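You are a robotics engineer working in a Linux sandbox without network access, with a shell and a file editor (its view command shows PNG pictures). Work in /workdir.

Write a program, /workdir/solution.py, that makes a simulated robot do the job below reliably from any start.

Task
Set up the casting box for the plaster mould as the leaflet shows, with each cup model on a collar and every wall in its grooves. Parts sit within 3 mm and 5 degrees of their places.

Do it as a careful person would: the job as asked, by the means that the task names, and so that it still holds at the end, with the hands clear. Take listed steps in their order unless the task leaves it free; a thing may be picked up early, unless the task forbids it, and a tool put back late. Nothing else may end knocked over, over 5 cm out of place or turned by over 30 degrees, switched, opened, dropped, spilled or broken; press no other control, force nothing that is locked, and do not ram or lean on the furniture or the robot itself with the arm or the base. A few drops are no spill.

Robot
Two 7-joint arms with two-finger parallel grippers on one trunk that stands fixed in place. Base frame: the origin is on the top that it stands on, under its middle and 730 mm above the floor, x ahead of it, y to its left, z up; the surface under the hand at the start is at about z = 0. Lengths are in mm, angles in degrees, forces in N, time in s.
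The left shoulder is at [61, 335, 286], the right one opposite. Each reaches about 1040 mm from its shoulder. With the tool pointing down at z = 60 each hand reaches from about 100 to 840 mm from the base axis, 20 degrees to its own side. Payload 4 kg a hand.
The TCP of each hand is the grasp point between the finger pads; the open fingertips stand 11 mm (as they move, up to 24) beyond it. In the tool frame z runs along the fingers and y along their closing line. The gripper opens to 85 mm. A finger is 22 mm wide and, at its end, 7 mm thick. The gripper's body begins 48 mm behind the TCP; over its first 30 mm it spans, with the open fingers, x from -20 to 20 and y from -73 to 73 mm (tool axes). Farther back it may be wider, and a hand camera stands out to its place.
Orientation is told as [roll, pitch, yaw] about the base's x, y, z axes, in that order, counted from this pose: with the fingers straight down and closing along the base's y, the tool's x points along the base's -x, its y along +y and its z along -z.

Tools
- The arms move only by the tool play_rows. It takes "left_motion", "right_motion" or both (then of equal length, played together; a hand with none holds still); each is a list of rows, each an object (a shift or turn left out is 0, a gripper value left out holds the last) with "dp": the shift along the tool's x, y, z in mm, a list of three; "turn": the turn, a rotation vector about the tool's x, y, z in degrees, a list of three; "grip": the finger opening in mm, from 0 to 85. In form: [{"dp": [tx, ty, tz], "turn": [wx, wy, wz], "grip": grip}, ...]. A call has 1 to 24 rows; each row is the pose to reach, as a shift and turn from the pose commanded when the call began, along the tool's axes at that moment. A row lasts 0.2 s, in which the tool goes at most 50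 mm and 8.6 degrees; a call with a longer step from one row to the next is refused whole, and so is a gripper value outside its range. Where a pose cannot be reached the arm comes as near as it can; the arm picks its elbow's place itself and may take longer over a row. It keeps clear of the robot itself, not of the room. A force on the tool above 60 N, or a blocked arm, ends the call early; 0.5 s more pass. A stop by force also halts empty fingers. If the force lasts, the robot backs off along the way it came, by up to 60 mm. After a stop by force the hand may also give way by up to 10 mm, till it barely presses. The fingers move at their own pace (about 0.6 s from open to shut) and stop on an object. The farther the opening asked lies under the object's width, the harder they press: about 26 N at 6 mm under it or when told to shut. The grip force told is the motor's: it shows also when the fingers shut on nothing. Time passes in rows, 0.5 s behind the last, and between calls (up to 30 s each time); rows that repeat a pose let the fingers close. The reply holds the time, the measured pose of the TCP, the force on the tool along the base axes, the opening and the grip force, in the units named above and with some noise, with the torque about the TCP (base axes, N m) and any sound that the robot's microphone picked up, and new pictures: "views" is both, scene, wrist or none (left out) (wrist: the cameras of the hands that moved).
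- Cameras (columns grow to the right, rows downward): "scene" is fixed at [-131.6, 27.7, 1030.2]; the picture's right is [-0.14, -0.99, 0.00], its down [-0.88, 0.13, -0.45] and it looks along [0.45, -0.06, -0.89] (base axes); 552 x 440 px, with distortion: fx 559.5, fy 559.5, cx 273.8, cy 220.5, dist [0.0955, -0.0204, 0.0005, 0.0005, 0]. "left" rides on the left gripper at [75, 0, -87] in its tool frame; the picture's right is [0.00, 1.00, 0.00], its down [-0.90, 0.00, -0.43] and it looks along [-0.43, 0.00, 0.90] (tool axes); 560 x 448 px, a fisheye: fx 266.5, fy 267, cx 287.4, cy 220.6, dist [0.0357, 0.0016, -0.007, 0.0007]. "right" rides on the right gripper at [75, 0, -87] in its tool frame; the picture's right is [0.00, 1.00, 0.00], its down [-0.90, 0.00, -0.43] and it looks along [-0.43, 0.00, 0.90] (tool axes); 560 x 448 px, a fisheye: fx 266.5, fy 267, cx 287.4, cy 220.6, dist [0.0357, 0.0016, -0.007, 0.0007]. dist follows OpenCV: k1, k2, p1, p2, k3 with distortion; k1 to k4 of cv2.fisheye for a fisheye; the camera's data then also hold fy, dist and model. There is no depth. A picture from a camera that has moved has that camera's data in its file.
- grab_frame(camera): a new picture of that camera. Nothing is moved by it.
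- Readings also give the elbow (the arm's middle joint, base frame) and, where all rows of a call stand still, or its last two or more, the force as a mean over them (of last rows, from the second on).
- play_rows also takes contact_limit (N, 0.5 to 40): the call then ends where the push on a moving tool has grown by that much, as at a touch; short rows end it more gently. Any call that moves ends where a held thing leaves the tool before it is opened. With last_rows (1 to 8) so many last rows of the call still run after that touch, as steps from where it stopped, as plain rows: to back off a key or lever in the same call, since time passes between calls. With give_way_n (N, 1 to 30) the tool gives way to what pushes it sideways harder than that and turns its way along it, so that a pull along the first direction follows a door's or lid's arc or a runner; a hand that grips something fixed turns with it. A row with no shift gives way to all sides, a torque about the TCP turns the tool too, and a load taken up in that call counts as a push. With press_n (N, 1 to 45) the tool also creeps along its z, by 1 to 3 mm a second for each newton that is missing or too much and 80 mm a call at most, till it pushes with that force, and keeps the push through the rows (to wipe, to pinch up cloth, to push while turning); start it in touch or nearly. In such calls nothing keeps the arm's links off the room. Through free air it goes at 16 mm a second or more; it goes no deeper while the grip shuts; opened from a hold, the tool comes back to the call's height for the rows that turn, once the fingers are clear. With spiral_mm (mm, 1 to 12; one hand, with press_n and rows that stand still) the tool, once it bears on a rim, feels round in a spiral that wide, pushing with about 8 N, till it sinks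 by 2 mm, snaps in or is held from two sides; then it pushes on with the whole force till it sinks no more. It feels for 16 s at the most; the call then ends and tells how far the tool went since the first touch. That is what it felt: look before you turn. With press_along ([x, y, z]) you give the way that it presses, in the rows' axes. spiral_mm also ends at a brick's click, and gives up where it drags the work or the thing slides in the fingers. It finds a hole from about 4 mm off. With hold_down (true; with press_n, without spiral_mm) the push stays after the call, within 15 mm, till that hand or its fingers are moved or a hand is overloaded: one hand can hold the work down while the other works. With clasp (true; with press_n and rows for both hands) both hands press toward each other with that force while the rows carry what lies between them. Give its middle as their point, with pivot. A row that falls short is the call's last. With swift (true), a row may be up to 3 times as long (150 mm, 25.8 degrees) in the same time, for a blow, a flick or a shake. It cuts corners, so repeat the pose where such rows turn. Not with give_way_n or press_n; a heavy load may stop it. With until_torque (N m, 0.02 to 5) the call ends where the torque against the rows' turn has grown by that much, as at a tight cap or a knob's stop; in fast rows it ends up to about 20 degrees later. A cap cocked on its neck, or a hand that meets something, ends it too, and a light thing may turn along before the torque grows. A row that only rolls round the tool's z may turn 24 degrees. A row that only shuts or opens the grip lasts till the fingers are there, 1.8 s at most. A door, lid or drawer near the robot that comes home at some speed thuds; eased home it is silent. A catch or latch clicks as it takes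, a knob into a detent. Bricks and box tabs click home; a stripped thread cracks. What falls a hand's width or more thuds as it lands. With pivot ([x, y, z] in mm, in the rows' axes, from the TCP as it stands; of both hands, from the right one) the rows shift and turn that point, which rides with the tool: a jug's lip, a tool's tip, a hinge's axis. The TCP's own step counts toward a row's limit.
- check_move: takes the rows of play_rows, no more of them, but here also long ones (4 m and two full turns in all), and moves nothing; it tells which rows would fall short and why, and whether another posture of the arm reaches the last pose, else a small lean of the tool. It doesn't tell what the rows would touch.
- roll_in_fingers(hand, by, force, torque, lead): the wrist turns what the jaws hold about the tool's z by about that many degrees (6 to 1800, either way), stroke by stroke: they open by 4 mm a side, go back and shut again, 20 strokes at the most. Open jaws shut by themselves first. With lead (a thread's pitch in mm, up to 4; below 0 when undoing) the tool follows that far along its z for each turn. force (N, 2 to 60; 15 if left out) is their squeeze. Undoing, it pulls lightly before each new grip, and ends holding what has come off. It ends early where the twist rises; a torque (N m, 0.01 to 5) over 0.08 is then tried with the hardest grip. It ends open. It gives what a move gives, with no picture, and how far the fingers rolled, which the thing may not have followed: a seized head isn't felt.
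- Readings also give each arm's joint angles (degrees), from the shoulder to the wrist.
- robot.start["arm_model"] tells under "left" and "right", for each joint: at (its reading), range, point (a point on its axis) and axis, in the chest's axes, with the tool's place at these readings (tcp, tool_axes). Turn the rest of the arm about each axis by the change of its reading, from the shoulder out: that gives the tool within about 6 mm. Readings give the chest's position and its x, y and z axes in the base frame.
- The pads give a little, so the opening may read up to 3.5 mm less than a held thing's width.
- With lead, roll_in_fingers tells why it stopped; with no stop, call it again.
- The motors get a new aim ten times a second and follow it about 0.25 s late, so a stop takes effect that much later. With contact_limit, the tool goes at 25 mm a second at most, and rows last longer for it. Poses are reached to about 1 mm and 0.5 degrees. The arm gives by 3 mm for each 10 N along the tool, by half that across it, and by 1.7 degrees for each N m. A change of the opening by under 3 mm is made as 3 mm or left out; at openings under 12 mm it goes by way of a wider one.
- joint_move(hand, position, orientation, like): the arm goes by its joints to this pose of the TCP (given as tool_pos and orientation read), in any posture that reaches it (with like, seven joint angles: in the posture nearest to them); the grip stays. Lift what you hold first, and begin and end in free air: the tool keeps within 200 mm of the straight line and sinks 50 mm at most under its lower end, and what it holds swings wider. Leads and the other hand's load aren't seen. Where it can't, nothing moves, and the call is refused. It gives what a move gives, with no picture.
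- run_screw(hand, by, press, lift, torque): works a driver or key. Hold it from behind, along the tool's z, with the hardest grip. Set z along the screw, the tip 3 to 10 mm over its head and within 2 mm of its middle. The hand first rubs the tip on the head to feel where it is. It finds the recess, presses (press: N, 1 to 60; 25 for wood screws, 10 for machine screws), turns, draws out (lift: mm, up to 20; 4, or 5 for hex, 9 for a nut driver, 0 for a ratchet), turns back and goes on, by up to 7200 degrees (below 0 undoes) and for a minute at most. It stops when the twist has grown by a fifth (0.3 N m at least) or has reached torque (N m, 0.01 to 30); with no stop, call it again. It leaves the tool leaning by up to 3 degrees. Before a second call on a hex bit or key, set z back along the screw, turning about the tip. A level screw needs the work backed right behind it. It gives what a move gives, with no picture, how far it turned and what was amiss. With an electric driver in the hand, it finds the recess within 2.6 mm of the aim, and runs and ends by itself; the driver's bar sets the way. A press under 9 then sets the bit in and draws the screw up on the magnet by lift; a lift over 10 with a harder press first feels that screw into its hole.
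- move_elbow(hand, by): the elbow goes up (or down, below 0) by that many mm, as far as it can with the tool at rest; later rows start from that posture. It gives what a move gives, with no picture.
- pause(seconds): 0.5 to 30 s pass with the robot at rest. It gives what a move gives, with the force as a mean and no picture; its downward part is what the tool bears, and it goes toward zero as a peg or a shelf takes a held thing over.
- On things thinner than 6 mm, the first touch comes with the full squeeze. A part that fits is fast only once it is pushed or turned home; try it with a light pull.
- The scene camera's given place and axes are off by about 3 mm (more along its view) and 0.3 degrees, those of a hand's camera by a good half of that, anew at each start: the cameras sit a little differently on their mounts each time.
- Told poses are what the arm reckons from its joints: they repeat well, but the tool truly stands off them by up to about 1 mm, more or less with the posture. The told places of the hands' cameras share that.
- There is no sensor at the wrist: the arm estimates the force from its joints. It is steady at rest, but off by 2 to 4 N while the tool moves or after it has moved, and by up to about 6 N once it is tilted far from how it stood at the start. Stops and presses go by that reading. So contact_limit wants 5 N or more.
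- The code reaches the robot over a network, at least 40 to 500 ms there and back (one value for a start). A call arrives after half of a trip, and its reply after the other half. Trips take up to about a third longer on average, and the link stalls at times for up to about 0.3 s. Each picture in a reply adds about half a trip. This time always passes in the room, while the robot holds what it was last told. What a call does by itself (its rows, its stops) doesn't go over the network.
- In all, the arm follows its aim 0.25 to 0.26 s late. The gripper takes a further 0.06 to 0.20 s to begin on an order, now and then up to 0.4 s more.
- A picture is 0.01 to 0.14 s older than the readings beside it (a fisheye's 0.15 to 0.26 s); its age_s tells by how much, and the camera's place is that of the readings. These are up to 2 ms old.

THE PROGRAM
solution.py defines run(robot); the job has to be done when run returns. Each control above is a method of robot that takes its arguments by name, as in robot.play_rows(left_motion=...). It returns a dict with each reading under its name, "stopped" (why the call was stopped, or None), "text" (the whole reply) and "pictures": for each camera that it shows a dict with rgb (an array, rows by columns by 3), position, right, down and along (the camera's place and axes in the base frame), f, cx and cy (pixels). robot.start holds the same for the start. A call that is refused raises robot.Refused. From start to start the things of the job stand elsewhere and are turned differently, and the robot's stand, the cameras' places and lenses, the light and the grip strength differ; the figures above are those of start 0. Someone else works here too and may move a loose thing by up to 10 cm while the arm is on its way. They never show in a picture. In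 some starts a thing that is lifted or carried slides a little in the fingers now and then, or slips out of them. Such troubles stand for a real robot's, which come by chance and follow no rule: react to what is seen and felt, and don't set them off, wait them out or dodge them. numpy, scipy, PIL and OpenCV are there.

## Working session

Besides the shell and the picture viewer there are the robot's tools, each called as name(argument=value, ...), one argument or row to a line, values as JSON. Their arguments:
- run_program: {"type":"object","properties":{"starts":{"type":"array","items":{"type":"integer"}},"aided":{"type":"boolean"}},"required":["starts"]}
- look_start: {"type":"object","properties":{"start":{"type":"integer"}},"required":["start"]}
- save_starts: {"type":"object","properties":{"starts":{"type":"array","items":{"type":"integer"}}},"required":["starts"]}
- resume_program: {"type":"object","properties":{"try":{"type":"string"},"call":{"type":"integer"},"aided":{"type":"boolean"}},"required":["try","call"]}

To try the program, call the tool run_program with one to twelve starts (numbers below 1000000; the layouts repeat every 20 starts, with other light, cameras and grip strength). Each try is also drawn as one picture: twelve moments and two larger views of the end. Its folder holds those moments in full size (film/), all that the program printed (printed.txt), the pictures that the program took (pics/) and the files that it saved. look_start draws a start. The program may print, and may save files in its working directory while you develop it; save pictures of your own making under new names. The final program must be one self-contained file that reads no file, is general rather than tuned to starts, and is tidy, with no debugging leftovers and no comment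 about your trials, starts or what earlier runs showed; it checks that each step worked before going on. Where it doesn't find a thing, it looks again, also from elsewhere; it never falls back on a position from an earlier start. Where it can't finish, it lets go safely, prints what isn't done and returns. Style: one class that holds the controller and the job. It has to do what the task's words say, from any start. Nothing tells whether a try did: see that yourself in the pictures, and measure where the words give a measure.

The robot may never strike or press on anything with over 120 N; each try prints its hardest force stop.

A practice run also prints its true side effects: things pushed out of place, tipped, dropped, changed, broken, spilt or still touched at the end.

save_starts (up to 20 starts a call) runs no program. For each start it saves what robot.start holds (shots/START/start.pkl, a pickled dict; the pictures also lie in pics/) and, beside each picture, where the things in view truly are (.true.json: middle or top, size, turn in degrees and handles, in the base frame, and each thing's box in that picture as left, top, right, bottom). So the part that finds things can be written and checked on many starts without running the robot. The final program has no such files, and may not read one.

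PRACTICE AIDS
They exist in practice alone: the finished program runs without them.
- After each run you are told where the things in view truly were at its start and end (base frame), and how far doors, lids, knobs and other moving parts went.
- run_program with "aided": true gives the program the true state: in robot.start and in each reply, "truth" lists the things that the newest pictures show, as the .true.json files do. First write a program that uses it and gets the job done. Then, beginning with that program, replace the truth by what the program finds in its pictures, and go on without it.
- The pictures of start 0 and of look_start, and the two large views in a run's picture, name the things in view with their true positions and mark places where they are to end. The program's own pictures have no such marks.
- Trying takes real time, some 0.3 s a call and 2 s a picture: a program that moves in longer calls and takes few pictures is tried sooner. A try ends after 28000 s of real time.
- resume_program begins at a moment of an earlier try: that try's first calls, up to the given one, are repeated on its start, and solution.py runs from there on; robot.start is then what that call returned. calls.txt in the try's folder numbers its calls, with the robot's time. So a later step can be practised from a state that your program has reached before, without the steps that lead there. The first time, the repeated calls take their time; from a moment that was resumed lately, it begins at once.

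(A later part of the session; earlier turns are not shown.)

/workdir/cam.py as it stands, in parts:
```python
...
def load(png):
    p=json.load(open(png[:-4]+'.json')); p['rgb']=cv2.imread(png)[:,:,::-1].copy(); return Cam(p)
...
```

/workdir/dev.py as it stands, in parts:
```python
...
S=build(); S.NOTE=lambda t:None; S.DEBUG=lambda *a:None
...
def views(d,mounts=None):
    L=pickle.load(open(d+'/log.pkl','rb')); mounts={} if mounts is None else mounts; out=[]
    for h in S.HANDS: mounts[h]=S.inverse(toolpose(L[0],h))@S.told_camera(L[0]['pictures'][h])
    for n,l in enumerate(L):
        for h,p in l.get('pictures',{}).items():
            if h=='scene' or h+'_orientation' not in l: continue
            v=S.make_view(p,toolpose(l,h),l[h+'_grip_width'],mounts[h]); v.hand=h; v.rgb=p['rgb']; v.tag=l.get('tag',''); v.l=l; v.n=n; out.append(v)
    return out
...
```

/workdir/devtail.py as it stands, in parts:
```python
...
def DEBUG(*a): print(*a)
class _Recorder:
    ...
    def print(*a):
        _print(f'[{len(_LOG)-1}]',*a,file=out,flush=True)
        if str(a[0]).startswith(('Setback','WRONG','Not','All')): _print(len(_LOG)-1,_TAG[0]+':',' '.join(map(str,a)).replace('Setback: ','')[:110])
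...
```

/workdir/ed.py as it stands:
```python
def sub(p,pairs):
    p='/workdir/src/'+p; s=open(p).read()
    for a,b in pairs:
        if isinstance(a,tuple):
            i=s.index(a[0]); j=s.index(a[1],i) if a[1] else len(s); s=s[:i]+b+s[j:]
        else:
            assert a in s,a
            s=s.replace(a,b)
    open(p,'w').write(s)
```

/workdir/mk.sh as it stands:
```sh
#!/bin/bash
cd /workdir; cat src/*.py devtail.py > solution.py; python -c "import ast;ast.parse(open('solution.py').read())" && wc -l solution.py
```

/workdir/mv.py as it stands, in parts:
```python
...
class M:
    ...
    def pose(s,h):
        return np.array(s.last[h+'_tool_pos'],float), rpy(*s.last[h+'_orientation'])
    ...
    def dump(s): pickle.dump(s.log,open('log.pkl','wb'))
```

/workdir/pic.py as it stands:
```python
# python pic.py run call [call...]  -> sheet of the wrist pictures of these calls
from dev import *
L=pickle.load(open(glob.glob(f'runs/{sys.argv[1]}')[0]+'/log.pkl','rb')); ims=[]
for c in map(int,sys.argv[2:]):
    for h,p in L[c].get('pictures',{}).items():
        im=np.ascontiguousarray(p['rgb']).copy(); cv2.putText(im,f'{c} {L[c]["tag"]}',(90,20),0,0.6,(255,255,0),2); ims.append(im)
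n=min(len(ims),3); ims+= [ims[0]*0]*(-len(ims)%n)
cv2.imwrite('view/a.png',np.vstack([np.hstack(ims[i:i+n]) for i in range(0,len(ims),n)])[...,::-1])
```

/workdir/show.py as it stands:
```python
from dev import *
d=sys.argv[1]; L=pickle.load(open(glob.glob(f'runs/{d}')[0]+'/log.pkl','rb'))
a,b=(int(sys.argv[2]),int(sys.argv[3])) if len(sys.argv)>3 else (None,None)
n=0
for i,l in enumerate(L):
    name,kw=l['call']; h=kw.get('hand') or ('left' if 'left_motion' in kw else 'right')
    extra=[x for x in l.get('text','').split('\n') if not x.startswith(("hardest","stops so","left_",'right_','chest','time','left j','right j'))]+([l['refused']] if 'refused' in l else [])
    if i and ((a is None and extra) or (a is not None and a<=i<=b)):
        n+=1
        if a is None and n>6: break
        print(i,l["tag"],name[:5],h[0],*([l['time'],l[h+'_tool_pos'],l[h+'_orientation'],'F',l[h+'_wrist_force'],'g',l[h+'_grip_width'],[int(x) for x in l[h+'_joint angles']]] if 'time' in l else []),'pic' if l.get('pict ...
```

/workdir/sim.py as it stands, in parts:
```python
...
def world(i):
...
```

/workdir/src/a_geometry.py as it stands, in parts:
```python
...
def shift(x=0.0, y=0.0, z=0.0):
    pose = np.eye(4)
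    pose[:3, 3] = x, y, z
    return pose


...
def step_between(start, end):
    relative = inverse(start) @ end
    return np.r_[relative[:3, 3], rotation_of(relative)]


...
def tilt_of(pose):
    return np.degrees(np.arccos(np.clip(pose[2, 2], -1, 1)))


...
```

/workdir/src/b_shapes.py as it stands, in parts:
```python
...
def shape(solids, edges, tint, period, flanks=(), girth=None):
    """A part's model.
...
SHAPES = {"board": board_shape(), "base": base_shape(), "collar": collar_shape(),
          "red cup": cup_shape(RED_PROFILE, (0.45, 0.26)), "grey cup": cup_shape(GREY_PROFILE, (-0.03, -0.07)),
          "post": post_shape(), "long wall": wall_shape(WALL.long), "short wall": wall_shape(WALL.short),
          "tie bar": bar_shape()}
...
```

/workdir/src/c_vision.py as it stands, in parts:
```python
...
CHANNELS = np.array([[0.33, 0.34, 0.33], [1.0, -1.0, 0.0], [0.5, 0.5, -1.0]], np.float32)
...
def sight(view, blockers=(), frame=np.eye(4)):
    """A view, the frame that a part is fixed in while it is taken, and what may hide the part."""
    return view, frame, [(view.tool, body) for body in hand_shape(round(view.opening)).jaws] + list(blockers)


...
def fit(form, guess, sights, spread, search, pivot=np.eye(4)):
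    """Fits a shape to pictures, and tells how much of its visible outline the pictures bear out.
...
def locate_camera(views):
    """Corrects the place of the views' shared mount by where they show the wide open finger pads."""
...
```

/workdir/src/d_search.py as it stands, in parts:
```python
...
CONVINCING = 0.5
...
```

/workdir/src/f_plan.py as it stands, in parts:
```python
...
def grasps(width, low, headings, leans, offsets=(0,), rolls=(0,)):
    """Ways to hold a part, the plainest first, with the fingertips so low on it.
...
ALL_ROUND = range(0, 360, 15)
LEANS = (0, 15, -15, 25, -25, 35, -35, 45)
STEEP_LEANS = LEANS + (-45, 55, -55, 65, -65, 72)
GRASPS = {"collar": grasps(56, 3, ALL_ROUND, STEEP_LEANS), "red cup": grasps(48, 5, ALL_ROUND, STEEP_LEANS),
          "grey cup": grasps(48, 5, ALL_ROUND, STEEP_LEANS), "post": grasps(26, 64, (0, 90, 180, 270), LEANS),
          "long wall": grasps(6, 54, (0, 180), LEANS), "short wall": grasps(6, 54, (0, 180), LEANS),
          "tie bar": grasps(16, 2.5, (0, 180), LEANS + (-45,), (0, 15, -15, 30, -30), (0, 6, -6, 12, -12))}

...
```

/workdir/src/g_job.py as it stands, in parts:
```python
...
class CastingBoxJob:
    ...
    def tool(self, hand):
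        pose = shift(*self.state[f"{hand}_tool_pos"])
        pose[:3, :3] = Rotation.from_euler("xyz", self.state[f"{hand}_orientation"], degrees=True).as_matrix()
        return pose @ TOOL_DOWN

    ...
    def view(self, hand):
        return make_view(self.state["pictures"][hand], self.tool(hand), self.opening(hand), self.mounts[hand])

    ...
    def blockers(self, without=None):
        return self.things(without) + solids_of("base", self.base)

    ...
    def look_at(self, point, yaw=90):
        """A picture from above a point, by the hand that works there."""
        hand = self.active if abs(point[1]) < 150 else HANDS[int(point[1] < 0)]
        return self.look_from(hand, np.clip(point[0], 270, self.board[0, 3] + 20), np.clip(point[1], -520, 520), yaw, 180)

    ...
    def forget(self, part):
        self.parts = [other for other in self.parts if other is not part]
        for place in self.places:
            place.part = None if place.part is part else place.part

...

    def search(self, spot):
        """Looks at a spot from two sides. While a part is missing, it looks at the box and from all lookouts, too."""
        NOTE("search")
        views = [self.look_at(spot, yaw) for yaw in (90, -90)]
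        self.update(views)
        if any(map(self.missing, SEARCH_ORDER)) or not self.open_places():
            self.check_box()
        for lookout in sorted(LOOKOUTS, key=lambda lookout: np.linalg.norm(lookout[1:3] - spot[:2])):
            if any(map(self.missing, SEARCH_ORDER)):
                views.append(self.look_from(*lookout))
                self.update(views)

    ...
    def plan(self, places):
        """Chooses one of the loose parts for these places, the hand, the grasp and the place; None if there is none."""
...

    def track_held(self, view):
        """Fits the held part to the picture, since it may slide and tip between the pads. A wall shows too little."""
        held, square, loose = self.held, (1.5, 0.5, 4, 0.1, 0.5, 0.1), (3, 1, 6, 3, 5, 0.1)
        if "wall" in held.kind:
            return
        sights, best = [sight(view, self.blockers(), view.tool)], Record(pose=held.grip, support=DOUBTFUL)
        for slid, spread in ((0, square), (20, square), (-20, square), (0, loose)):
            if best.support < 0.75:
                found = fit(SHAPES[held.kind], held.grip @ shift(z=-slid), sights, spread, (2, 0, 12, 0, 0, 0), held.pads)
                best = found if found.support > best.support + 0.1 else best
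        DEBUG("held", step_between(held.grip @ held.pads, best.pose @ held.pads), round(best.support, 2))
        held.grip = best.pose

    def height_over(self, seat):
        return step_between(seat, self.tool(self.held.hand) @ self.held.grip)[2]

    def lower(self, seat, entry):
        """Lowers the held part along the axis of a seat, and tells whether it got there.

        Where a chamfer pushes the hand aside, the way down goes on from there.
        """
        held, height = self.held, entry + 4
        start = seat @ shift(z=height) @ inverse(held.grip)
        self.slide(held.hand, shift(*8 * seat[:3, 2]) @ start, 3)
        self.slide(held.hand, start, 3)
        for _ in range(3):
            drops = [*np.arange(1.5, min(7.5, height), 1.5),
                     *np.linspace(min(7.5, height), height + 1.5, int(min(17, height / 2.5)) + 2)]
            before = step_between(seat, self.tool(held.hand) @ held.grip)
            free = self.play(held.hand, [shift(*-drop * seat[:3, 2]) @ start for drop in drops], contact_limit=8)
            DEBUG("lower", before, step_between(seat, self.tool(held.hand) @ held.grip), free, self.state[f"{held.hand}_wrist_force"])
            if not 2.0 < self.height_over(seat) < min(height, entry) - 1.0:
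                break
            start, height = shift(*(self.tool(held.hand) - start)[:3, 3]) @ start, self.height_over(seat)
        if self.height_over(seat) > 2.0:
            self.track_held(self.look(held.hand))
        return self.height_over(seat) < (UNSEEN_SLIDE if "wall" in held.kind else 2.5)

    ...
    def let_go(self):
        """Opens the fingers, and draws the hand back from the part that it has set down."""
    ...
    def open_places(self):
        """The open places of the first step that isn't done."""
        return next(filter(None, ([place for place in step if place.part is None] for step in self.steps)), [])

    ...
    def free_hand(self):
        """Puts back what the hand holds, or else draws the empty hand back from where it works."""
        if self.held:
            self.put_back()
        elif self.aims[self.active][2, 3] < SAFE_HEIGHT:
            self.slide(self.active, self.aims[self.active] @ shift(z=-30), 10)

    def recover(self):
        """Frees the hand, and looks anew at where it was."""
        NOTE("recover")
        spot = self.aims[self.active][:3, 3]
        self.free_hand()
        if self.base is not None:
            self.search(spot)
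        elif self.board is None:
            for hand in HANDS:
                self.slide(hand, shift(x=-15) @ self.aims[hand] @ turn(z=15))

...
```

```bash
cd /workdir && cat > heldset.py <<'E'
from dev import *
out=[]
for d in sys.argv[1:]:
    V=views(d)
    for h in S.HANDS:
        own=[v for v in V if v.hand==h and v.tag=='survey' and v.n>2]
        if own: S.locate_camera(own)
    for v in V:
        if v.tag.split()[0] not in ('carry','hover') or 'long' in v.tag: continue
        kind=v.tag.split(' ',1)[1]
        ref=next((u for u in V if u.n>=v.n and u.tag=='hover '+kind),None)
        if ref is None or ref.n>v.n+10: continue
        ways=[w for w in S.GRASPS[kind].ways if S.tilt_of(ref.tool@w.grip)<3.5 and w.cost<0.7*abs(w.style[0])+0.1]
        if kind!='post': ways=ways[:1]
        pic={k:getattr(v,k) for k in ('tool','opening','mount','size','focal','centre','lens','rgb')}
        if ways: out.append((d[5:],v.n,v.tag,kind,[(w.grip,w.pads,w.style) for w in ways],pic))
pickle.dump(out,open('held.pkl','wb')); print(len(out))
E
python heldset.py runs/023_start* runs/022_start31 runs/018_start31
cat > t13.py <<'E'
from dev import *
import time
W=pickle.load(open('held.pkl','rb'))
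def mk(pic):
    v=S.Record(**pic); v.channels=np.asarray(v.rgb,np.float32)@S.CHANNELS.T; return v
square, loose = (2, 0.5, 4, 0.1, 0.5, 0.1), (3, 1, 6, 3, 5, 0.1)
t=time.time(); sup={}
for d,n,tag,kind,ways,pic in W:
    v=mk(pic); s=[S.sight(v,[],v.tool)]
    F=lambda g,p,sp: S.fit(S.SHAPES[kind],g,s,sp,(4,0,6,0,0,0),p)
    grip,pads,style=max(ways,key=lambda w:max(F(w[0]@S.shift(z=-z),w[1],square).support for z in ((0,27) if len(ways)>1 else (0,))))
    res=[(F(grip@S.shift(z=-z),pads,sp),z,sp is loose) for z in (0,10,20,30,-10) for sp in (square,loose)]
    first=res[0][0]; best=max(res,key=lambda r:r[0].support)
    sup.setdefault(kind,[]).append(first.support)
    st=lambda f:'%.2f %d %s'%(f.support,f.count,S.step_between(grip@pads,f.pose@pads)[[0,2,3,4]].round(0).astype(int))
    if best[0].support>first.support+0.05 or first.support<0.6 or np.abs(S.step_between(grip,first.pose)[:3]).max()>3: print(d[4:],n,tag,style[0],st(first),'|',st(best[0]),best[1:])
print((time.time()-t)/len(W),{k:np.percentile(v,[0,10,50]).round(2).tolist() for k,v in sup.items()})
E
python t13.py
```

```text
238
start35 295 carry short wall -35 0.53 70 [1 2 0 0] | 0.92 86 [  3 -18   0   1] (20, True)
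start35 300 carry short wall -35 0.63 72 [ 1  1  0 -1] | 0.90 86 [  3 -19   0   1] (10, True)
start35 301 hover short wall -35 0.63 72 [ 0  2  0 -1] | 0.91 86 [  3 -19   0   0] (20, True)
start35 307 hover short wall -35 0.51 72 [1 1 0 0] | 0.70 102 [  2 -32   2  -1] (30, True)
start35 313 hover short wall -35 0.53 70 [0 1 0 0] | 0.66 108 [  0 -35   2   1] (30, True)
start35 319 hover short wall -35 0.58 68 [3 5 0 0] | 0.64 103 [ -1 -32   2  -1] (30, True)
start35 325 hover short wall -35 0.57 68 [6 2 0 0] | 0.65 108 [  0 -36   2   1] (30, True)
start41 38 carry collar -15 0.78 117 [ 1 -5  0  1] | 0.79 116 [ 1 -4  0  1] (10, True)
start41 39 hover collar -15 0.77 117 [ 1 -5  0  1] | 0.78 115 [ 1 -4  0  1] (10, True)
start41 186 carry post 15 0.80 143 [0 1 0 0] | 0.85 142 [ 0  1 -1  0] (10, True)
start41 308 carry short wall 15 0.83 52 [-1 -9  0  0] | 0.92 61 [ -1 -14  -1   0] (10, True)
start45 104 carry red cup -35 0.78 103 [0 0 0 0] | 0.83 105 [ 0  0 -1  2] (0, True)
start45 329 carry tie bar 0 0.33 130 [-1  1  0  0] | 0.34 127 [-1  0  0 -1] (0, True)
start45 332 carry tie bar 0 0.50 123 [5 0 0 0] | 0.54 141 [ 5 -1 -4 -1] (0, True)
start45 333 hover tie bar 0 0.42 130 [-1  1  0 -1] | 0.52 133 [ 5  0 -4 -3] (-10, True)
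start49 110 hover red cup -35 0.77 101 [0 0 0 0] | 0.84 105 [0 0 0 3] (0, True)
start31 80 hover grey cup 0 0.80 90 [ 1 -5  0  0] | 0.81 89 [ 1 -5  0  1] (10, True)
start31 101 hover red cup -35 0.80 104 [0 0 0 0] | 0.85 104 [0 0 0 2] (0, True)
start31 187 hover post 0 0.43 139 [-1  1  0  0] | 0.68 134 [  2 -31  -2   1] (30, True)
start31 325 hover tie bar -15 0.53 140 [5 2 0 0] | 0.55 140 [ 6  0  1 -1] (0, True)
start31 349 hover tie bar 0 0.43 138 [-3  1  0  0] | 0.54 165 [-5 -8 -4  3] (10, True)
start31 93 hover red cup -35 0.82 108 [ 1 -5  0  0] | 0.83 108 [ 1 -5  0  1] (10, True)
start31 148 hover post 0 0.78 122 [ 1 -1  0  0] | 0.83 121 [ 1 -1 -1  1] (0, True)
start31 264 hover tie bar 15 0.49 95 [0 0 0 0] | 0.57 123 [-1 -3 -4  5] (0, True)
0.2556399808210485 {'collar': [0.7, 0.74, 0.77], 'grey cup': [0.65, 0.67, 0.74], 'red cup': [0.77, 0.78, 0.81], 'post': [0.43, 0.78, 0.85], 'short wall': [0.51, 0.6, 0.87], 'tie bar': [0.33, 0.49, 0.83]}
```

```bash
cd /workdir && python - <<'E'
from ed import sub
sub('g_job.py',[
(("    def track_held(self, view):","    def height_over"),
'''    def track_held(self, view):
        """Fits the held part to the picture, since it may slide and tip between the pads.

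        A wall shows its edge alone, so its grip is changed only where it has plainly moved.
        """
        held, sights = self.held, [sight(view, self.blockers(), view.tool)]
        near, *others = (fit(SHAPES[held.kind], held.grip @ shift(z=-slid), sights, spread, (3, 0, 6, 0, 0, 0), held.pads)
                         for slid in (0, 10, 20, 30, -10) for spread in ((2, 0.5, 4, 0.1, 0.5, 0.1), (3, 1, 6, 3, 5, 0.1)))
        far, is_wall = max(others, key=lambda found: found.support), "wall" in held.kind
        found = far if far.support > near.support + (0.2 if is_wall else 0.1) else near
        DEBUG("held", step_between(held.grip @ held.pads, found.pose @ held.pads), round(near.support, 2), round(far.support, 2))
        if found.support > CONVINCING and (found is far or not is_wall):
            held.grip = found.pose

'''),
('''contact_limit=8)
        self.let_go()

    def set_down''','''contact_limit=8)
        self.forget(self.let_go())

    def set_down'''),
('''        spot = self.aims[self.active][:3, 3]
        self.free_hand()
        if self.base is not None:
            self.search(spot)
''','''        spots = [self.held.origin[:3, 3]] if self.held else []
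        spots.append(self.aims[self.active][:3, 3])
        self.free_hand()
        if self.base is not None:
            self.search(spots)
'''),
('''    def search(self, spot):
        """Looks at a spot from two sides.''','''    def search(self, spots):
        """Looks at spots from two sides.'''),
("views = [self.look_at(spot, yaw) for yaw in (90, -90)]","views = [self.look_at(spot, yaw) for spot in spots for yaw in (90, -90)]"),
("lookout[1:3] - spot[:2]","lookout[1:3] - spots[0][:2]"),
])
sub('f_plan.py',[
('''          "long wall": grasps(6, 54, (0, 180), LEANS), "short wall": grasps(6, 54, (0, 180), LEANS),
          "tie bar": grasps(16, 2.5, (0, 180), LEANS + (-45,), (0, 15, -15, 30, -30), (0, 6, -6, 12, -12))}''',
'''          "long wall": grasps(6, 54, (0, 180), LEANS, OFFSETS), "short wall": grasps(6, 54, (0, 180), LEANS, OFFSETS),
          "tie bar": grasps(16, 2.5, (0, 180), LEANS, OFFSETS, (0, 6, -6, 12, -12))}'''),
('''LEANS = (0, 15, -15, 25, -25, 35, -35, 45)
STEEP_LEANS = LEANS + (-45, 55, -55, 65, -65, 72)
''','''LEANS = (0, 15, -15, 25, -25, 35, -35, 45, -45)
STEEP_LEANS = LEANS + (55, -55, 65, -65, 72)
OFFSETS = (0, 15, -15, 30, -30)
'''),
])
E
cat > t14.py <<'E'
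from sim import *
for i in (6,15):
  for dy in (0,-13,-25,13,25):
    J=world(i)
    ws=[p for p in J.parts if p.kind=='short wall']; last=min(ws,key=lambda p:p.pose[0,3]); last.pose=S.shift(y=dy)@last.pose
    res=[]
    for skip in (0,1):
        for p in J.parts: p.seat=None
        for pl in J.places: pl.part=None
        for pl in J.places[:10]+[J.steps[4][skip]]:
            part=next(p for p in J.parts if p.kind==pl.kind and p.seat is None and p is not last); part.seat=pl.seat; part.pose=J.base@pl.seat; pl.part=part
        t=time.time(); pl=J.plan(J.open_places()); res.append(pl and (pl.hand,pl.way.style,round(pl.cost),round(time.time()-t)))
    print(i,dy,res,flush=True)
E
python t14.py
```

```text
6 0 [('left', (-35, 0, 0), 74, 6), ('left', (-35, 0, 0), 74, 6)]
6 -13 [('left', (-35, 0, 0), 86, 7), ('left', (-35, 0, 0), 86, 8)]
6 -25 [('right', (25, 0, 0), 84, 8), ('right', (25, 0, 0), 88, 9)]
6 13 [('left', (-35, 15, 0), 59, 4), ('left', (-35, 15, 0), 59, 5)]
6 25 [('left', (-25, 0, 0), 53, 2), ('left', (-25, 0, 0), 53, 2)]
15 0 [('left', (-35, 0, 0), 74, 6), ('left', (-35, 0, 0), 74, 6)]
15 -13 [('left', (-35, 0, 0), 82, 7), ('left', (-35, 0, 0), 82, 6)]
15 -25 [('right', (25, 0, 0), 81, 6), ('right', (25, 0, 0), 85, 6)]
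15 13 [('left', (-35, 15, 0), 59, 3), ('left', (-35, 15, 0), 59, 2)]
15 25 [('left', (-25, 0, 0), 53, 2), ('left', (-25, 0, 0), 53, 2)]
```

```bash
cd /workdir && grep -n "OFFSETS\|spots\|self.forget(self.let_go" src/*.py | cut -c1-150 && sed -i 's/for dy in (0,-13,-25,13,25):/for dy,tilt in ((-13,4),(-13,-4),(0,4),(0,-4)):/; s/last.pose=S.shift(y=dy)@last.pose/last.pose=S.shift(y=dy)@last.pose@S.turn(x=tilt)/; s/for i in (6,15):/for i in (15,):/; s/print(i,dy,res/print(i,dy,tilt,res/' t14.py && python t14.py
```

```text
src/f_plan.py:25:OFFSETS = (0, 15, -15, 30, -30)
src/f_plan.py:28:          "long wall": grasps(6, 54, (0, 180), LEANS, OFFSETS), "short wall": grasps(6, 54, (0, 180), LEANS, OFFSETS),
src/f_plan.py:29:          "tie bar": grasps(16, 2.5, (0, 180), LEANS, OFFSETS, (0, 6, -6, 12, -12))}
src/g_job.py:281:    def search(self, spots):
src/g_job.py:282:        """Looks at spots from two sides. While a part is missing, it looks at the box and from all lookouts, too."""
src/g_job.py:284:        views = [self.look_at(spot, yaw) for spot in spots for yaw in (90, -90)]
src/g_job.py:288:        for lookout in sorted(LOOKOUTS, key=lambda lookout: np.linalg.norm(lookout[1:3] - spots[0][:2])):
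src/g_job.py:513:        self.forget(self.let_go())
src/g_job.py:595:        spots = [self.held.origin[:3, 3]] if self.held else []
src/g_job.py:596:        spots.append(self.aims[self.active][:3, 3])
src/g_job.py:599:            self.search(spots)
15 -13 4 [('left', (-45, 15, 0), 105, 3), ('left', (-45, 15, 0), 99, 2)]
15 -13 -4 [('left', (-35, 15, 0), 64, 4), ('left', (-35, 15, 0), 64, 4)]
15 0 4 [('left', (-35, 0, 0), 89, 3), ('left', (-45, 15, 0), 86, 2)]
15 0 -4 [('left', (-25, 0, 0), 60, 4), ('left', (-25, 0, 0), 60, 4)]
```

```bash
cd /workdir && ./mk.sh && cp -r src src_bak_023
```

```text
1579 solution.py
```

run_program(
  starts=[35,52,53,56,59,46],
)

```text
start 35: the program ran to its end; ended at 937 s after 357 calls; force stops 0; side effects: none; picture: runs/024_start35/film.png
truly, at the start (base frame, mm): casting base middle [220.0, 72.0, 36.0], turned -109.0 degrees; model collar middle [222.0, -122.0, 19.0], turned -5.0 degrees; cup model middle [144.0, -326.0, 33.0], turned -115.0 degrees; model collar middle [210.0, -220.0, 19.0], turned -90.0 degrees; cup model middle [393.0, -322.0, 32.0], turned -100.0 degrees; corner post middle [300.0, -130.0, 68.0], turned -98.0 degrees; corner post middle [300.0, -215.0, 68.0], turned -93.0 degrees; corner post middle [385.0, -130.0, 68.0], turned 2.0 degrees; corner post middle [385.0, -215.0, 68.0], turned 7.0 degrees; long wall middle [385.0, 355.0, 66.0], turned -90.0 degrees; long wall middle [325.0, 355.0, 66.0], turned -90.0 degrees; short wall middle [265.0, 355.0, 66.0], turned -90.0 degrees; short wall middle [205.0, 355.0, 66.0], turned -90.0 degrees; tie bar middle [415.0, 175.0, 19.0], turned -92.0 degrees; tie bar middle [415.0, -5.0, 19.0], turned -88.0 degrees; wall holder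 middle [295.0, 355.0, 28.0], turned -90.0 degrees
truly, at the end (base frame, mm): casting base middle [220.0, 72.0, 36.0], turned -109.0 degrees; model collar middle [234.0, 111.0, 39.0], turned -9.0 degrees; cup model middle [234.0, 111.0, 72.0], turned -133.0 degrees; model collar middle [207.0, 33.0, 39.0], turned -109.0 degrees; cup model middle [207.0, 33.0, 66.0], turned 16.0 degrees; corner post middle [308.0, 145.0, 77.0], turned 161.0 degrees; corner post middle [245.0, -40.0, 77.0], turned 71.0 degrees; corner post middle [132.0, -1.0, 77.0], turned -19.0 degrees; corner post middle [195.0, 184.0, 77.0], turned -109.0 degrees; long wall middle [276.0, 52.0, 74.0], turned 71.0 degrees; long wall middle [163.0, 91.0, 74.0], turned 71.0 degrees; short wall middle [189.0, -21.0, 74.0], turned 161.0 degrees; short wall middle [251.0, 164.0, 74.0], turned 161.0 degrees; tie bar middle [188.0, -23.0, 124.0], turned -19.0 degrees; tie bar middle [253.0, 166.0, 124.0], turned -19.0 degrees; blue t-shirt middle [278.0, -526.0, 32.0], its own corners (two of the hem, then the upper outer ends) [[199.0, -530.0, 1.0], [271.0, -522.0, 1.0], [327.0, -624.0, 1.0], [223.0, -449.0, 1.0]], the middle of its top edge [362.0, -548.0, 5.0], 20% lying open
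357 check: All parts are in their places.
real 659 cpu 122 calls 358 pics 124

start 52: the program ran to its end; ended at 790 s after 341 calls; force stops 0; side effects: none; picture: runs/024_start52/film.png
truly, at the start (base frame, mm): casting base middle [316.0, 12.0, 36.0], turned -90.0 degrees; model collar middle [262.0, -201.0, 19.0], turned 101.0 degrees; cup model middle [173.0, -359.0, 26.0], turned 142.0 degrees; model collar middle [270.0, -339.0, 19.0], turned 165.0 degrees; cup model middle [381.0, -340.0, 32.0], turned -63.0 degrees; corner post middle [347.0, -183.0, 68.0], turned -98.0 degrees; corner post middle [348.0, -268.0, 68.0], turned -93.0 degrees; corner post middle [432.0, -183.0, 68.0], turned 2.0 degrees; corner post middle [433.0, -268.0, 68.0], turned 7.0 degrees; long wall middle [428.0, 302.0, 66.0], turned -90.0 degrees; long wall middle [368.0, 302.0, 66.0], turned -90.0 degrees; short wall middle [308.0, 301.0, 66.0], turned -90.0 degrees; short wall middle [248.0, 301.0, 66.0], turned -90.0 degrees; tie bar middle [460.0, 123.0, 19.0], turned -92.0 degrees; tie bar middle [448.0, -39.0, 19.0], turned -82.0 degrees; wall holder middle [338.0, 302.0, 28.0], turned -90.0 degrees
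truly, at the end (base frame, mm): casting base middle [316.0, 12.0, 36.0], turned -90.0 degrees; model collar middle [316.0, -29.0, 39.0], turned 102.0 degrees; cup model middle [315.0, 52.0, 72.0], turned -112.0 degrees; model collar middle [315.0, 53.0, 39.0], turned -135.0 degrees; cup model middle [316.0, -29.0, 66.0], turned 148.0 degrees; corner post middle [375.0, 110.0, 77.0], turned -179.0 degrees; corner post middle [376.0, -86.0, 77.0], turned 91.0 degrees; corner post middle [257.0, -87.0, 77.0], turned 0.0 degrees; corner post middle [255.0, 109.0, 77.0], turned -89.0 degrees; long wall middle [375.0, 12.0, 74.0], turned -90.0 degrees; long wall middle [256.0, 10.0, 74.0], turned -90.0 degrees; short wall middle [316.0, -87.0, 74.0], turned -179.0 degrees; short wall middle [315.0, 109.0, 74.0], turned 0.0 degrees; tie bar middle [317.0, -89.0, 124.0], turned -179.0 degrees; tie bar middle [315.0, 110.0, 124.0], turned 0.0 degrees; blue t-shirt middle [328.0, -576.0, 32.0], its own corners (two of the hem, then the upper outer ends) [[249.0, -580.0, 1.0], [321.0, -572.0, 1.0], [377.0, -674.0, 1.0], [273.0, -499.0, 1.0]], the middle of its top edge [412.0, -598.0, 5.0], 20% lying open
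341 check: All parts are in their places.
real 574 cpu 114 calls 342 pics 124

start 53: the program ran to its end; ended at 477 s after 182 calls; force stops 1, the hardest at 60 N; side effects: none; picture: runs/024_start53/film.png
truly, at the start (base frame, mm): casting base middle [268.0, 43.0, 35.0], turned 23.0 degrees; model collar middle [277.0, -137.0, 19.0], turned -69.0 degrees; cup model middle [161.0, -237.0, 26.0], turned -176.0 degrees; model collar middle [280.0, -285.0, 19.0], turned 89.0 degrees; cup model middle [481.0, -310.0, 32.0], turned -174.0 degrees; corner post middle [350.0, -130.0, 68.0], turned -98.0 degrees; corner post middle [350.0, -215.0, 68.0], turned -93.0 degrees; corner post middle [435.0, -130.0, 68.0], turned 2.0 degrees; corner post middle [435.0, -215.0, 68.0], turned 7.0 degrees; long wall middle [435.0, 355.0, 66.0], turned -90.0 degrees; long wall middle [375.0, 355.0, 66.0], turned -90.0 degrees; short wall middle [315.0, 355.0, 66.0], turned -90.0 degrees; short wall middle [255.0, 355.0, 66.0], turned -90.0 degrees; tie bar middle [482.0, 194.0, 19.0], turned -101.0 degrees; tie bar middle [465.0, -5.0, 19.0], turned -88.0 degrees; wall holder middle [345.0, 355.0, 28.0], turned -90.0 degrees
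truly, at the end (base frame, mm): casting base middle [268.0, 43.0, 35.0], turned 23.0 degrees; model collar middle [305.0, 59.0, 38.0], turned 44.0 degrees; cup model middle [230.0, 26.0, 70.0], turned -167.0 degrees; model collar middle [230.0, 27.0, 38.0], turned 127.0 degrees; cup model middle [305.0, 59.0, 65.0], turned 165.0 degrees; corner post middle [333.0, 136.0, 76.0], turned -156.0 degrees; corner post middle [381.0, 27.0, 77.0], turned 114.0 degrees; corner post middle [435.0, -130.0, 68.0], turned 2.0 degrees; corner post middle [400.0, -229.0, 68.0], turned 6.0 degrees; long wall middle [435.0, 355.0, 66.0], turned -90.0 degrees; long wall middle [375.0, 355.0, 66.0], turned -90.0 degrees; short wall middle [315.0, 355.0, 66.0], turned -90.0 degrees; short wall middle [255.0, 355.0, 66.0], turned -90.0 degrees; tie bar middle [482.0, 194.0, 19.0], turned -101.0 degrees; tie bar middle [465.0, -5.0, 19.0], turned -88.0 degrees; blue t-shirt middle [328.0, -526.0, 32.0], its own corners (two of the hem, then the upper outer ends) [[249.0, -530.0, 1.0], [321.0, -522.0, 1.0], [377.0, -624.0, 1.0], [273.0, -449.0, 1.0]], the middle of its top edge [412.0, -548.0, 5.0], 20% lying open
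171 carry post: the right hand fell short: stopped in row 1 (right hand): the force on the tool passed its limit at 60 N (the 
172 put back: the right hand fell short: its way is barred.
173 put back: the right hand fell short: stopped in row 1 (right hand): the arm was blocked (forearm on something outside); 
174 put back: the right hand fell short: its way is barred.
175 put back: the right hand fell short: stopped in row 1 (right hand): the arm was blocked (forearm on something outside); 
176 put back: the right hand fell short: its way is barred.
177 put back: the right hand fell short: stopped in row 1 (right hand): the arm was blocked (forearm on something outside); 
178 put back: the right hand finds no clear way.
178 put back: the right hand finds no clear way.
178 put back: the right hand finds no clear way.
182 put back: Not done: post, post, long wall, long wall, short wall, short wall, tie bar, tie bar.
real 389 cpu 89 calls 183 pics 64

start 56: the program ran to its end; ended at 819 s after 356 calls; force stops 0; side effects: none; picture: runs/024_start56/film.png
truly, at the start (base frame, mm): casting base middle [254.0, -81.0, 35.0], turned 24.0 degrees; model collar middle [260.0, -280.0, 19.0], turned -90.0 degrees; cup model middle [235.0, -483.0, 38.0], turned -44.0 degrees; model collar middle [242.0, -367.0, 19.0], turned -177.0 degrees; cup model middle [435.0, -429.0, 32.0], turned 74.0 degrees; corner post middle [350.0, -280.0, 68.0], turned -98.0 degrees; corner post middle [350.0, -365.0, 68.0], turned -93.0 degrees; corner post middle [435.0, -280.0, 68.0], turned 2.0 degrees; corner post middle [435.0, -365.0, 68.0], turned 7.0 degrees; long wall middle [435.0, 205.0, 66.0], turned -90.0 degrees; long wall middle [375.0, 205.0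, 66.0], turned -90.0 degrees; short wall middle [315.0, 205.0, 66.0], turned -90.0 degrees; short wall middle [255.0, 205.0, 66.0], turned -90.0 degrees; tie bar middle [465.0, 25.0, 19.0], turned -92.0 degrees; tie bar middle [465.0, -155.0, 19.0], turned -88.0 degrees; wall holder middle [345.0, 205.0, 28.0], turned -90.0 degrees
truly, at the end (base frame, mm): casting base middle [253.0, -81.0, 35.0], turned 23.0 degrees; model collar middle [216.0, -97.0, 37.0], turned -67.0 degrees; cup model middle [215.0, -97.0, 70.0], turned 40.0 degrees; model collar middle [291.0, -64.0, 39.0], turned -93.0 degrees; cup model middle [290.0, -64.0, 66.0], turned 158.0 degrees; corner post middle [366.0, -97.0, 77.0], turned 113.0 degrees; corner post middle [318.0, 13.0, 77.0], turned -156.0 degrees; corner post middle [186.0, -175.0, 74.0], turned 23.0 degrees; corner post middle [139.0, -65.0, 73.0], turned -67.0 degrees; long wall middle [276.0, -136.0, 73.0], turned -156.0 degrees; long wall middle [229.0, -26.0, 73.0], turned -157.0 degrees; short wall middle [342.0, -42.0, 75.0], turned -67.0 degrees; short wall middle [163.0, -119.0, 71.0], turned -67.0 degrees; tie bar middle [161.0, -121.0, 121.0], turned -67.0 degrees; tie bar middle [344.0, -41.0, 124.0], turned -67.0 degrees; blue t-shirt middle [328.0, -676.0, 32.0], its own corners (two of the hem, then the upper outer ends) [[249.0, -680.0, 1.0], [321.0, -672.0, 1.0], [378.0, -774.0, 1.0], [274.0, -599.0, 1.0]], the middle of its top edge [412.0, -698.0, 5.0], 20% lying open
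323 approach tie bar: the tie bar is not where it was.
356 check: All parts are in their places.
real 611 cpu 127 calls 357 pics 129

start 59: the program ran to its end; ended at 826 s after 350 calls; force stops 0; side effects: none; picture: runs/024_start59/film.png
truly, at the start (base frame, mm): casting base middle [320.0, 15.0, 36.0], turned -90.0 degrees; model collar middle [260.0, -180.0, 19.0], turned -90.0 degrees; cup model middle [174.0, -277.0, 26.0], turned 23.0 degrees; model collar middle [175.0, -359.0, 7.0], turned 2.0 degrees; cup model middle [448.0, -318.0, 32.0], turned 179.0 degrees; corner post middle [350.0, -180.0, 68.0], turned -98.0 degrees; corner post middle [350.0, -265.0, 68.0], turned -93.0 degrees; corner post middle [435.0, -180.0, 68.0], turned 2.0 degrees; corner post middle [435.0, -265.0, 68.0], turned 7.0 degrees; long wall middle [435.0, 305.0, 66.0], turned -90.0 degrees; long wall middle [375.0, 305.0, 66.0], turned -90.0 degrees; short wall middle [315.0, 305.0, 66.0], turned -90.0 degrees; short wall middle [255.0, 305.0, 66.0], turned -90.0 degrees; tie bar middle [465.0, 125.0, 19.0], turned -92.0 degrees; tie bar middle [447.0, -57.0, 19.0], turned 95.0 degrees; mould board middle [360.0, 15.0, 6.0], turned -90.0 degrees
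truly, at the end (base frame, mm): casting base middle [320.0, 15.0, 36.0], turned -90.0 degrees; model collar middle [320.0, 56.0, 39.0], turned -60.0 degrees; cup model middle [320.0, 56.0, 72.0], turned 68.0 degrees; model collar middle [321.0, -26.0, 39.0], turned 93.0 degrees; cup model middle [320.0, -26.0, 66.0], turned 164.0 degrees; corner post middle [380.0, -82.0, 77.0], turned 90.0 degrees; corner post middle [380.0, 113.0, 77.0], turned -180.0 degrees; corner post middle [260.0, 113.0, 77.0], turned -90.0 degrees; corner post middle [260.0, -83.0, 77.0], turned 0.0 degrees; long wall middle [380.0, 15.0, 74.0], turned 90.0 degrees; long wall middle [260.0, 14.0, 74.0], turned -90.0 degrees; short wall middle [321.0, 113.0, 74.0], turned 0.0 degrees; tie bar middle [320.0, -85.0, 124.0], turned -179.0 degrees; tie bar middle [321.0, 115.0, 124.0], turned 0.0 degrees; blue t-shirt middle [328.0, -576.0, 32.0], its own corners (two of the hem, then the upper outer ends) [[249.0, -580.0, 1.0], [321.0, -572.0, 1.0], [378.0, -674.0, 1.0], [274.0, -499.0, 1.0]], the middle of its top edge [412.0, -598.0, 5.0], 20% lying open; wall holder middle [345.0, 305.0, 28.0], turned -90.0 degrees
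350 check: All parts are in their places.
real 596 cpu 120 calls 351 pics 125

start 46: the program ran to its end; ended at 1050 s after 376 calls; force stops 0; side effects: none; picture: runs/024_start46/film.png
truly, at the start (base frame, mm): casting base middle [217.0, 59.0, 36.0], turned -79.0 degrees; model collar middle [394.0, -306.0, 19.0], turned 62.0 degrees; cup model middle [127.0, -247.0, 26.0], turned 90.0 degrees; model collar middle [218.0, -336.0, 19.0], turned 177.0 degrees; cup model middle [300.0, -305.0, 32.0], turned -90.0 degrees; corner post middle [300.0, -130.0, 68.0], turned -98.0 degrees; corner post middle [300.0, -215.0, 68.0], turned -93.0 degrees; corner post middle [385.0, -130.0, 68.0], turned 2.0 degrees; corner post middle [385.0, -215.0, 68.0], turned 7.0 degrees; long wall middle [385.0, 355.0, 66.0], turned -90.0 degrees; long wall middle [325.0, 355.0, 66.0], turned -90.0 degrees; short wall middle [265.0, 355.0, 66.0], turned -90.0 degrees; short wall middle [205.0, 355.0, 66.0], turned -90.0 degrees; tie bar middle [375.0, 155.0, 19.0], turned -72.0 degrees; tie bar middle [415.0, -5.0, 19.0], turned -88.0 degrees; blue t-shirt middle [278.0, -526.0, 32.0], its own corners (two of the hem, then the upper outer ends) [[199.0, -530.0, 1.0], [271.0, -522.0, 1.0], [327.0, -624.0, 1.0], [223.0, -449.0, 1.0]], the middle of its top edge [362.0, -548.0, 5.0], 20% lying open
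truly, at the end (base frame, mm): casting base middle [217.0, 59.0, 36.0], turned -79.0 degrees; model collar middle [209.0, 99.0, 39.0], turned 178.0 degrees; cup model middle [209.0, 99.0, 72.0], turned -4.0 degrees; model collar middle [226.0, 19.0, 39.0], turned -97.0 degrees; cup model middle [225.0, 19.0, 66.0], turned -4.0 degrees; corner post middle [295.0, -25.0, 77.0], turned 101.0 degrees; corner post middle [257.0, 167.0, 77.0], turned -169.0 degrees; corner post middle [139.0, 143.0, 77.0], turned -79.0 degrees; corner post middle [177.0, -49.0, 77.0], turned 11.0 degrees; long wall middle [158.0, 47.0, 74.0], turned -79.0 degrees; long wall middle [276.0, 70.0, 74.0], turned -79.0 degrees; short wall middle [236.0, -38.0, 74.0], turned -169.0 degrees; short wall middle [198.0, 155.0, 74.0], turned -169.0 degrees; tie bar middle [197.0, 157.0, 124.0], turned -169.0 degrees; tie bar middle [237.0, -39.0, 124.0], turned 11.0 degrees; blue t-shirt middle [278.0, -526.0, 32.0], its own corners (two of the hem, then the upper outer ends) [[199.0, -530.0, 1.0], [271.0, -522.0, 1.0], [327.0, -624.0, 1.0], [223.0, -449.0, 1.0]], the middle of its top edge [362.0, -548.0, 5.0], 20% lying open
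323 approach tie bar: the tie bar is not where it was.
376 check: All parts are in their places.
real 716 cpu 136 calls 377 pics 129
```

```bash
cd /workdir && awk -F'[][]' '$2>=155 && $2<=182' runs/024_start53/log.txt | cut -c1-190; python show.py 024_start53 160 182 | cut -c1-330; python pic.py 024_start53 165 169; python - <<'E'
import cv2,numpy as np
a=cv2.imread('/workdir/view/a.png'); f=cv2.imread('/workdir/runs/024_start53/film.png'); g=cv2.imread('/workdir/runs/024_start59/film.png')
w=1280; a=np.pad(a,((0,0),(0,w-a.shape[1]),(0,0)))
cv2.imwrite('/workdir/view/a.png',np.vstack([a,f[400:],g[600:]]))
E
```

```text
[157] lower [-0.42  0.33 14.8   0.19  0.   -0.16] [-0.56 -0.15 -0.5   0.09  0.1  -0.16] True [1.0, -0.9, 1.5]
[160] base [ 0.39  0.67 -0.1   0.08 -0.14 -0.17] 0.81 877
[160] seat post [ 0.08 -0.05  0.18 -0.05 -0.14  0.09] 0.88 147
[160] post right [ 435.16 -214.4    11.22] (-15, 0, 270) 15 cost 20 432.2
[164] part [-0.03  0.37  0.06  0.03 -0.02 -0.16] 0.84 174
[164] part [ 0.1  -0.37 -0.11 -0.01 -0.03  0.05] 0.84 349
[166] part [-0.05  0.33  0.01  0.06 -0.03  0.25] 0.82 171
[166] part [ 0.07 -0.2  -0.13  0.05 -0.02 -0.06] 0.83 519
[167] grip [ 0.24 -0.16  0.09 -0.03 -0.02  0.25] 26.0
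[170] held [ -0.71   0.19 -25.72   0.63  -0.03   0.01] 0.42 0.87
[171] Setback: the right hand fell short: stopped in row 1 (right hand): the force on the tool passed its limit at 60 N (the readings are from after the stop); the commanded pose is now the 
[172] Setback: the right hand fell short: its way is barred.
[173] Setback: the right hand fell short: stopped in row 1 (right hand): the arm was blocked (forearm on something outside); the commanded pose is now the measured one.
[174] Setback: the right hand fell short: its way is barred.
[175] Setback: the right hand fell short: stopped in row 1 (right hand): the arm was blocked (forearm on something outside); the commanded pose is now the measured one.
[176] Setback: the right hand fell short: its way is barred.
[177] Setback: the right hand fell short: stopped in row 1 (right hand): the arm was blocked (forearm on something outside); the commanded pose is now the measured one.
[178] Setback: the right hand finds no clear way.
[178] Setback: the right hand finds no clear way.
[178] Setback: the right hand finds no clear way.
[182] Not done: post, post, long wall, long wall, short wall, short wall, tie bar, tie bar.
160 release post play_ r 432.2 [333.4, 136.8, 167.3] [0.3, 0.4, -156.5] F [-0.4, 0.0, 0.6] g 85.3 [60, 38, 0, 78, 0, 63, -36] pic 
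161 approach post joint r 439.9 [433.2, -195.0, 176.3] [0.1, -14.9, -83.2] F [-0.3, 0.2, -0.6] g 85.3 [29, 24, -1, 103, 16, 59, 56]  
162 approach post check r  every row is in reach
163 approach post play_ r 441.2 [433.2, -194.8, 176.1] [0.1, -14.9, -83.2] F [-0.4, 0.0, -0.7] g 85.3 [29, 24, -1, 103, 16, 59, 56] pic 
164 approach post play_ r 442.8 [433.1, -194.8, 159.3] [0.0, -14.9, -83.1] F [-1.2, 0.3, 0.2] g 41.6 [29, 26, -1, 104, 17, 56, 55] pic 
165 approach post play_ r 444.4 [433.1, -196.2, 154.3] [0.0, -14.9, -83.1] F [-2.0, 0.2, 0.7] g 41.6 [29, 26, -1, 105, 17, 55, 55]  
166 approach post play_ r 447.7 [434.5, -210.2, 100.9] [0.0, -14.9, -83.1] F [0.1, 0.2, 1.1] g 41.6 [28, 31, 0, 109, 19, 46, 54] pic 
167 grip post play_ r 449.6 [434.5, -210.2, 101.0] [0.0, -14.9, -83.1] F [0.2, 0.2, 1.0] g 26.0 [28, 31, 0, 109, 19, 46, 54]  
168 grip post play_ r 451.1 [435.4, -209.9, 126.6] [0.1, -14.8, -83.2] F [0.4, 0.1, 1.2] g 26.0 [27, 28, 0, 108, 18, 50, 55]  
169 grip post play_ r 452.6 [435.0, -210.3, 242.3] [0.0, -14.9, -83.1] F [-1.0, -0.1, -1.1] g 26.0 [26, 19, -2, 98, 15, 69, 61]  
170 carry post play_ r 453.8 [435.1, -210.2, 241.6] [0.0, -14.9, -83.1] F [-1.2, -0.2, -1.1] g 26.0 [26, 19, -2, 98, 15, 69, 61] pic 
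171 carry post play_ r 455.5 [433.9, -211.2, 259.9] [-0.2, -15.0, -83.2] F [0.0, 0.0, -2.0] g 26.0 [26, 17, -3, 96, 15, 72, 62]  the right forearm leant on something, up to 37 N stopped in row 1 (right hand): the force on the tool passed its limit at 60 N (the readings are from after the stop); the commanded pose is now the meas
172 put back play_ r 456.4 [428.7, -212.7, 260.4] [-1.2, -15.3, -82.8] F [-1.1, 0.2, -1.9] g 26.0 [26, 17, -3, 96, 15, 73, 62]  the right forearm leant on something, up to 50 N
173 put back play_ r 457.6 [426.0, -214.1, 260.8] [-1.9, -15.5, -82.5] F [-0.4, 0.3, -1.3] g 26.0 [26, 17, -3, 96, 15, 74, 62]  the right forearm leant on something, up to 67 N stopped in row 1 (right hand): the arm was blocked (forearm on something outside); the commanded pose is now the measured one
174 put back play_ r 458.5 [420.9, -216.0, 261.4] [-2.9, -15.7, -82.2] F [-0.7, -0.6, -0.9] g 26.0 [26, 17, -3, 96, 15, 75, 63]  the right forearm leant on something, up to 42 N
175 put back play_ r 459.6 [417.6, -217.3, 262.0] [-3.7, -15.9, -82.0] F [-0.4, -0.7, -1.4] g 26.0 [25, 17, -3, 96, 14, 76, 63]  the right forearm leant on something, up to 67 N stopped in row 1 (right hand): the arm was blocked (forearm on something outside); the commanded pose is now the measured one
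176 put back play_ r 460.6 [412.5, -219.2, 262.7] [-4.7, -16.2, -81.7] F [-0.5, 1.6, -1.8] g 26.0 [25, 17, -3, 96, 14, 77, 63]  the right forearm leant on something, up to 41 N
177 put back play_ r 461.8 [408.3, -221.0, 263.6] [-5.6, -16.4, -81.4] F [0.3, -0.3, -1.4] g 26.0 [25, 17, -3, 96, 14, 77, 63]  the right forearm leant on something, up to 77 N stopped in row 1 (right hand): the arm was blocked (forearm on something outside); the commanded pose is now the measured one
178 put back play_ r 462.8 [405.0, -222.3, 264.2] [-6.3, -16.6, -81.2] F [1.1, -0.5, -2.3] g 26.0 [25, 17, -3, 95, 14, 78, 64]  the right forearm leant on something, up to 33 N
179 put back play_ r 469.6 [408.9, -221.2, 127.1] [-5.5, -16.4, -81.4] F [-0.7, 0.3, 1.5] g 26.0 [26, 29, -3, 108, 18, 55, 56]  the right forearm leant on something, up to 34 N stopped in row 23 (right hand): the force on the tool changed by as much as was asked; the commanded pose now lies on the row's line, as far along as the
180 put back play_ r 470.9 [408.9, -221.2, 127.0] [-5.6, -16.4, -81.4] F [-0.6, 0.6, 0.5] g 36.4 [26, 29, -3, 108, 18, 55, 56]  
181 put back play_ r 472.8 [412.2, -203.1, 185.0] [-5.5, -16.4, -81.4] F [0.0, -0.7, -0.7] g 36.4 [26, 24, -4, 101, 16, 66, 58]  
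182 put back joint r 476.9 [289.6, -519.9, 190.0] [0.0, 0.1, -99.9] F [0.2, -0.1, -0.9] g 36.4 [-37, 7, 2, 122, 0, 49, 120]  Traceback (most recent call last):
  File "/workdir/pic.py", line 7, in <module>
    n=min(len(ims),3); ims+= [ims[0]*0]*(-len(ims)%n)
                              ~~~^^^
IndexError: list index out of range
Traceback (most recent call last):
  File "<stdin>", line 3, in <module>
ValueError: index can't contain negative values
```

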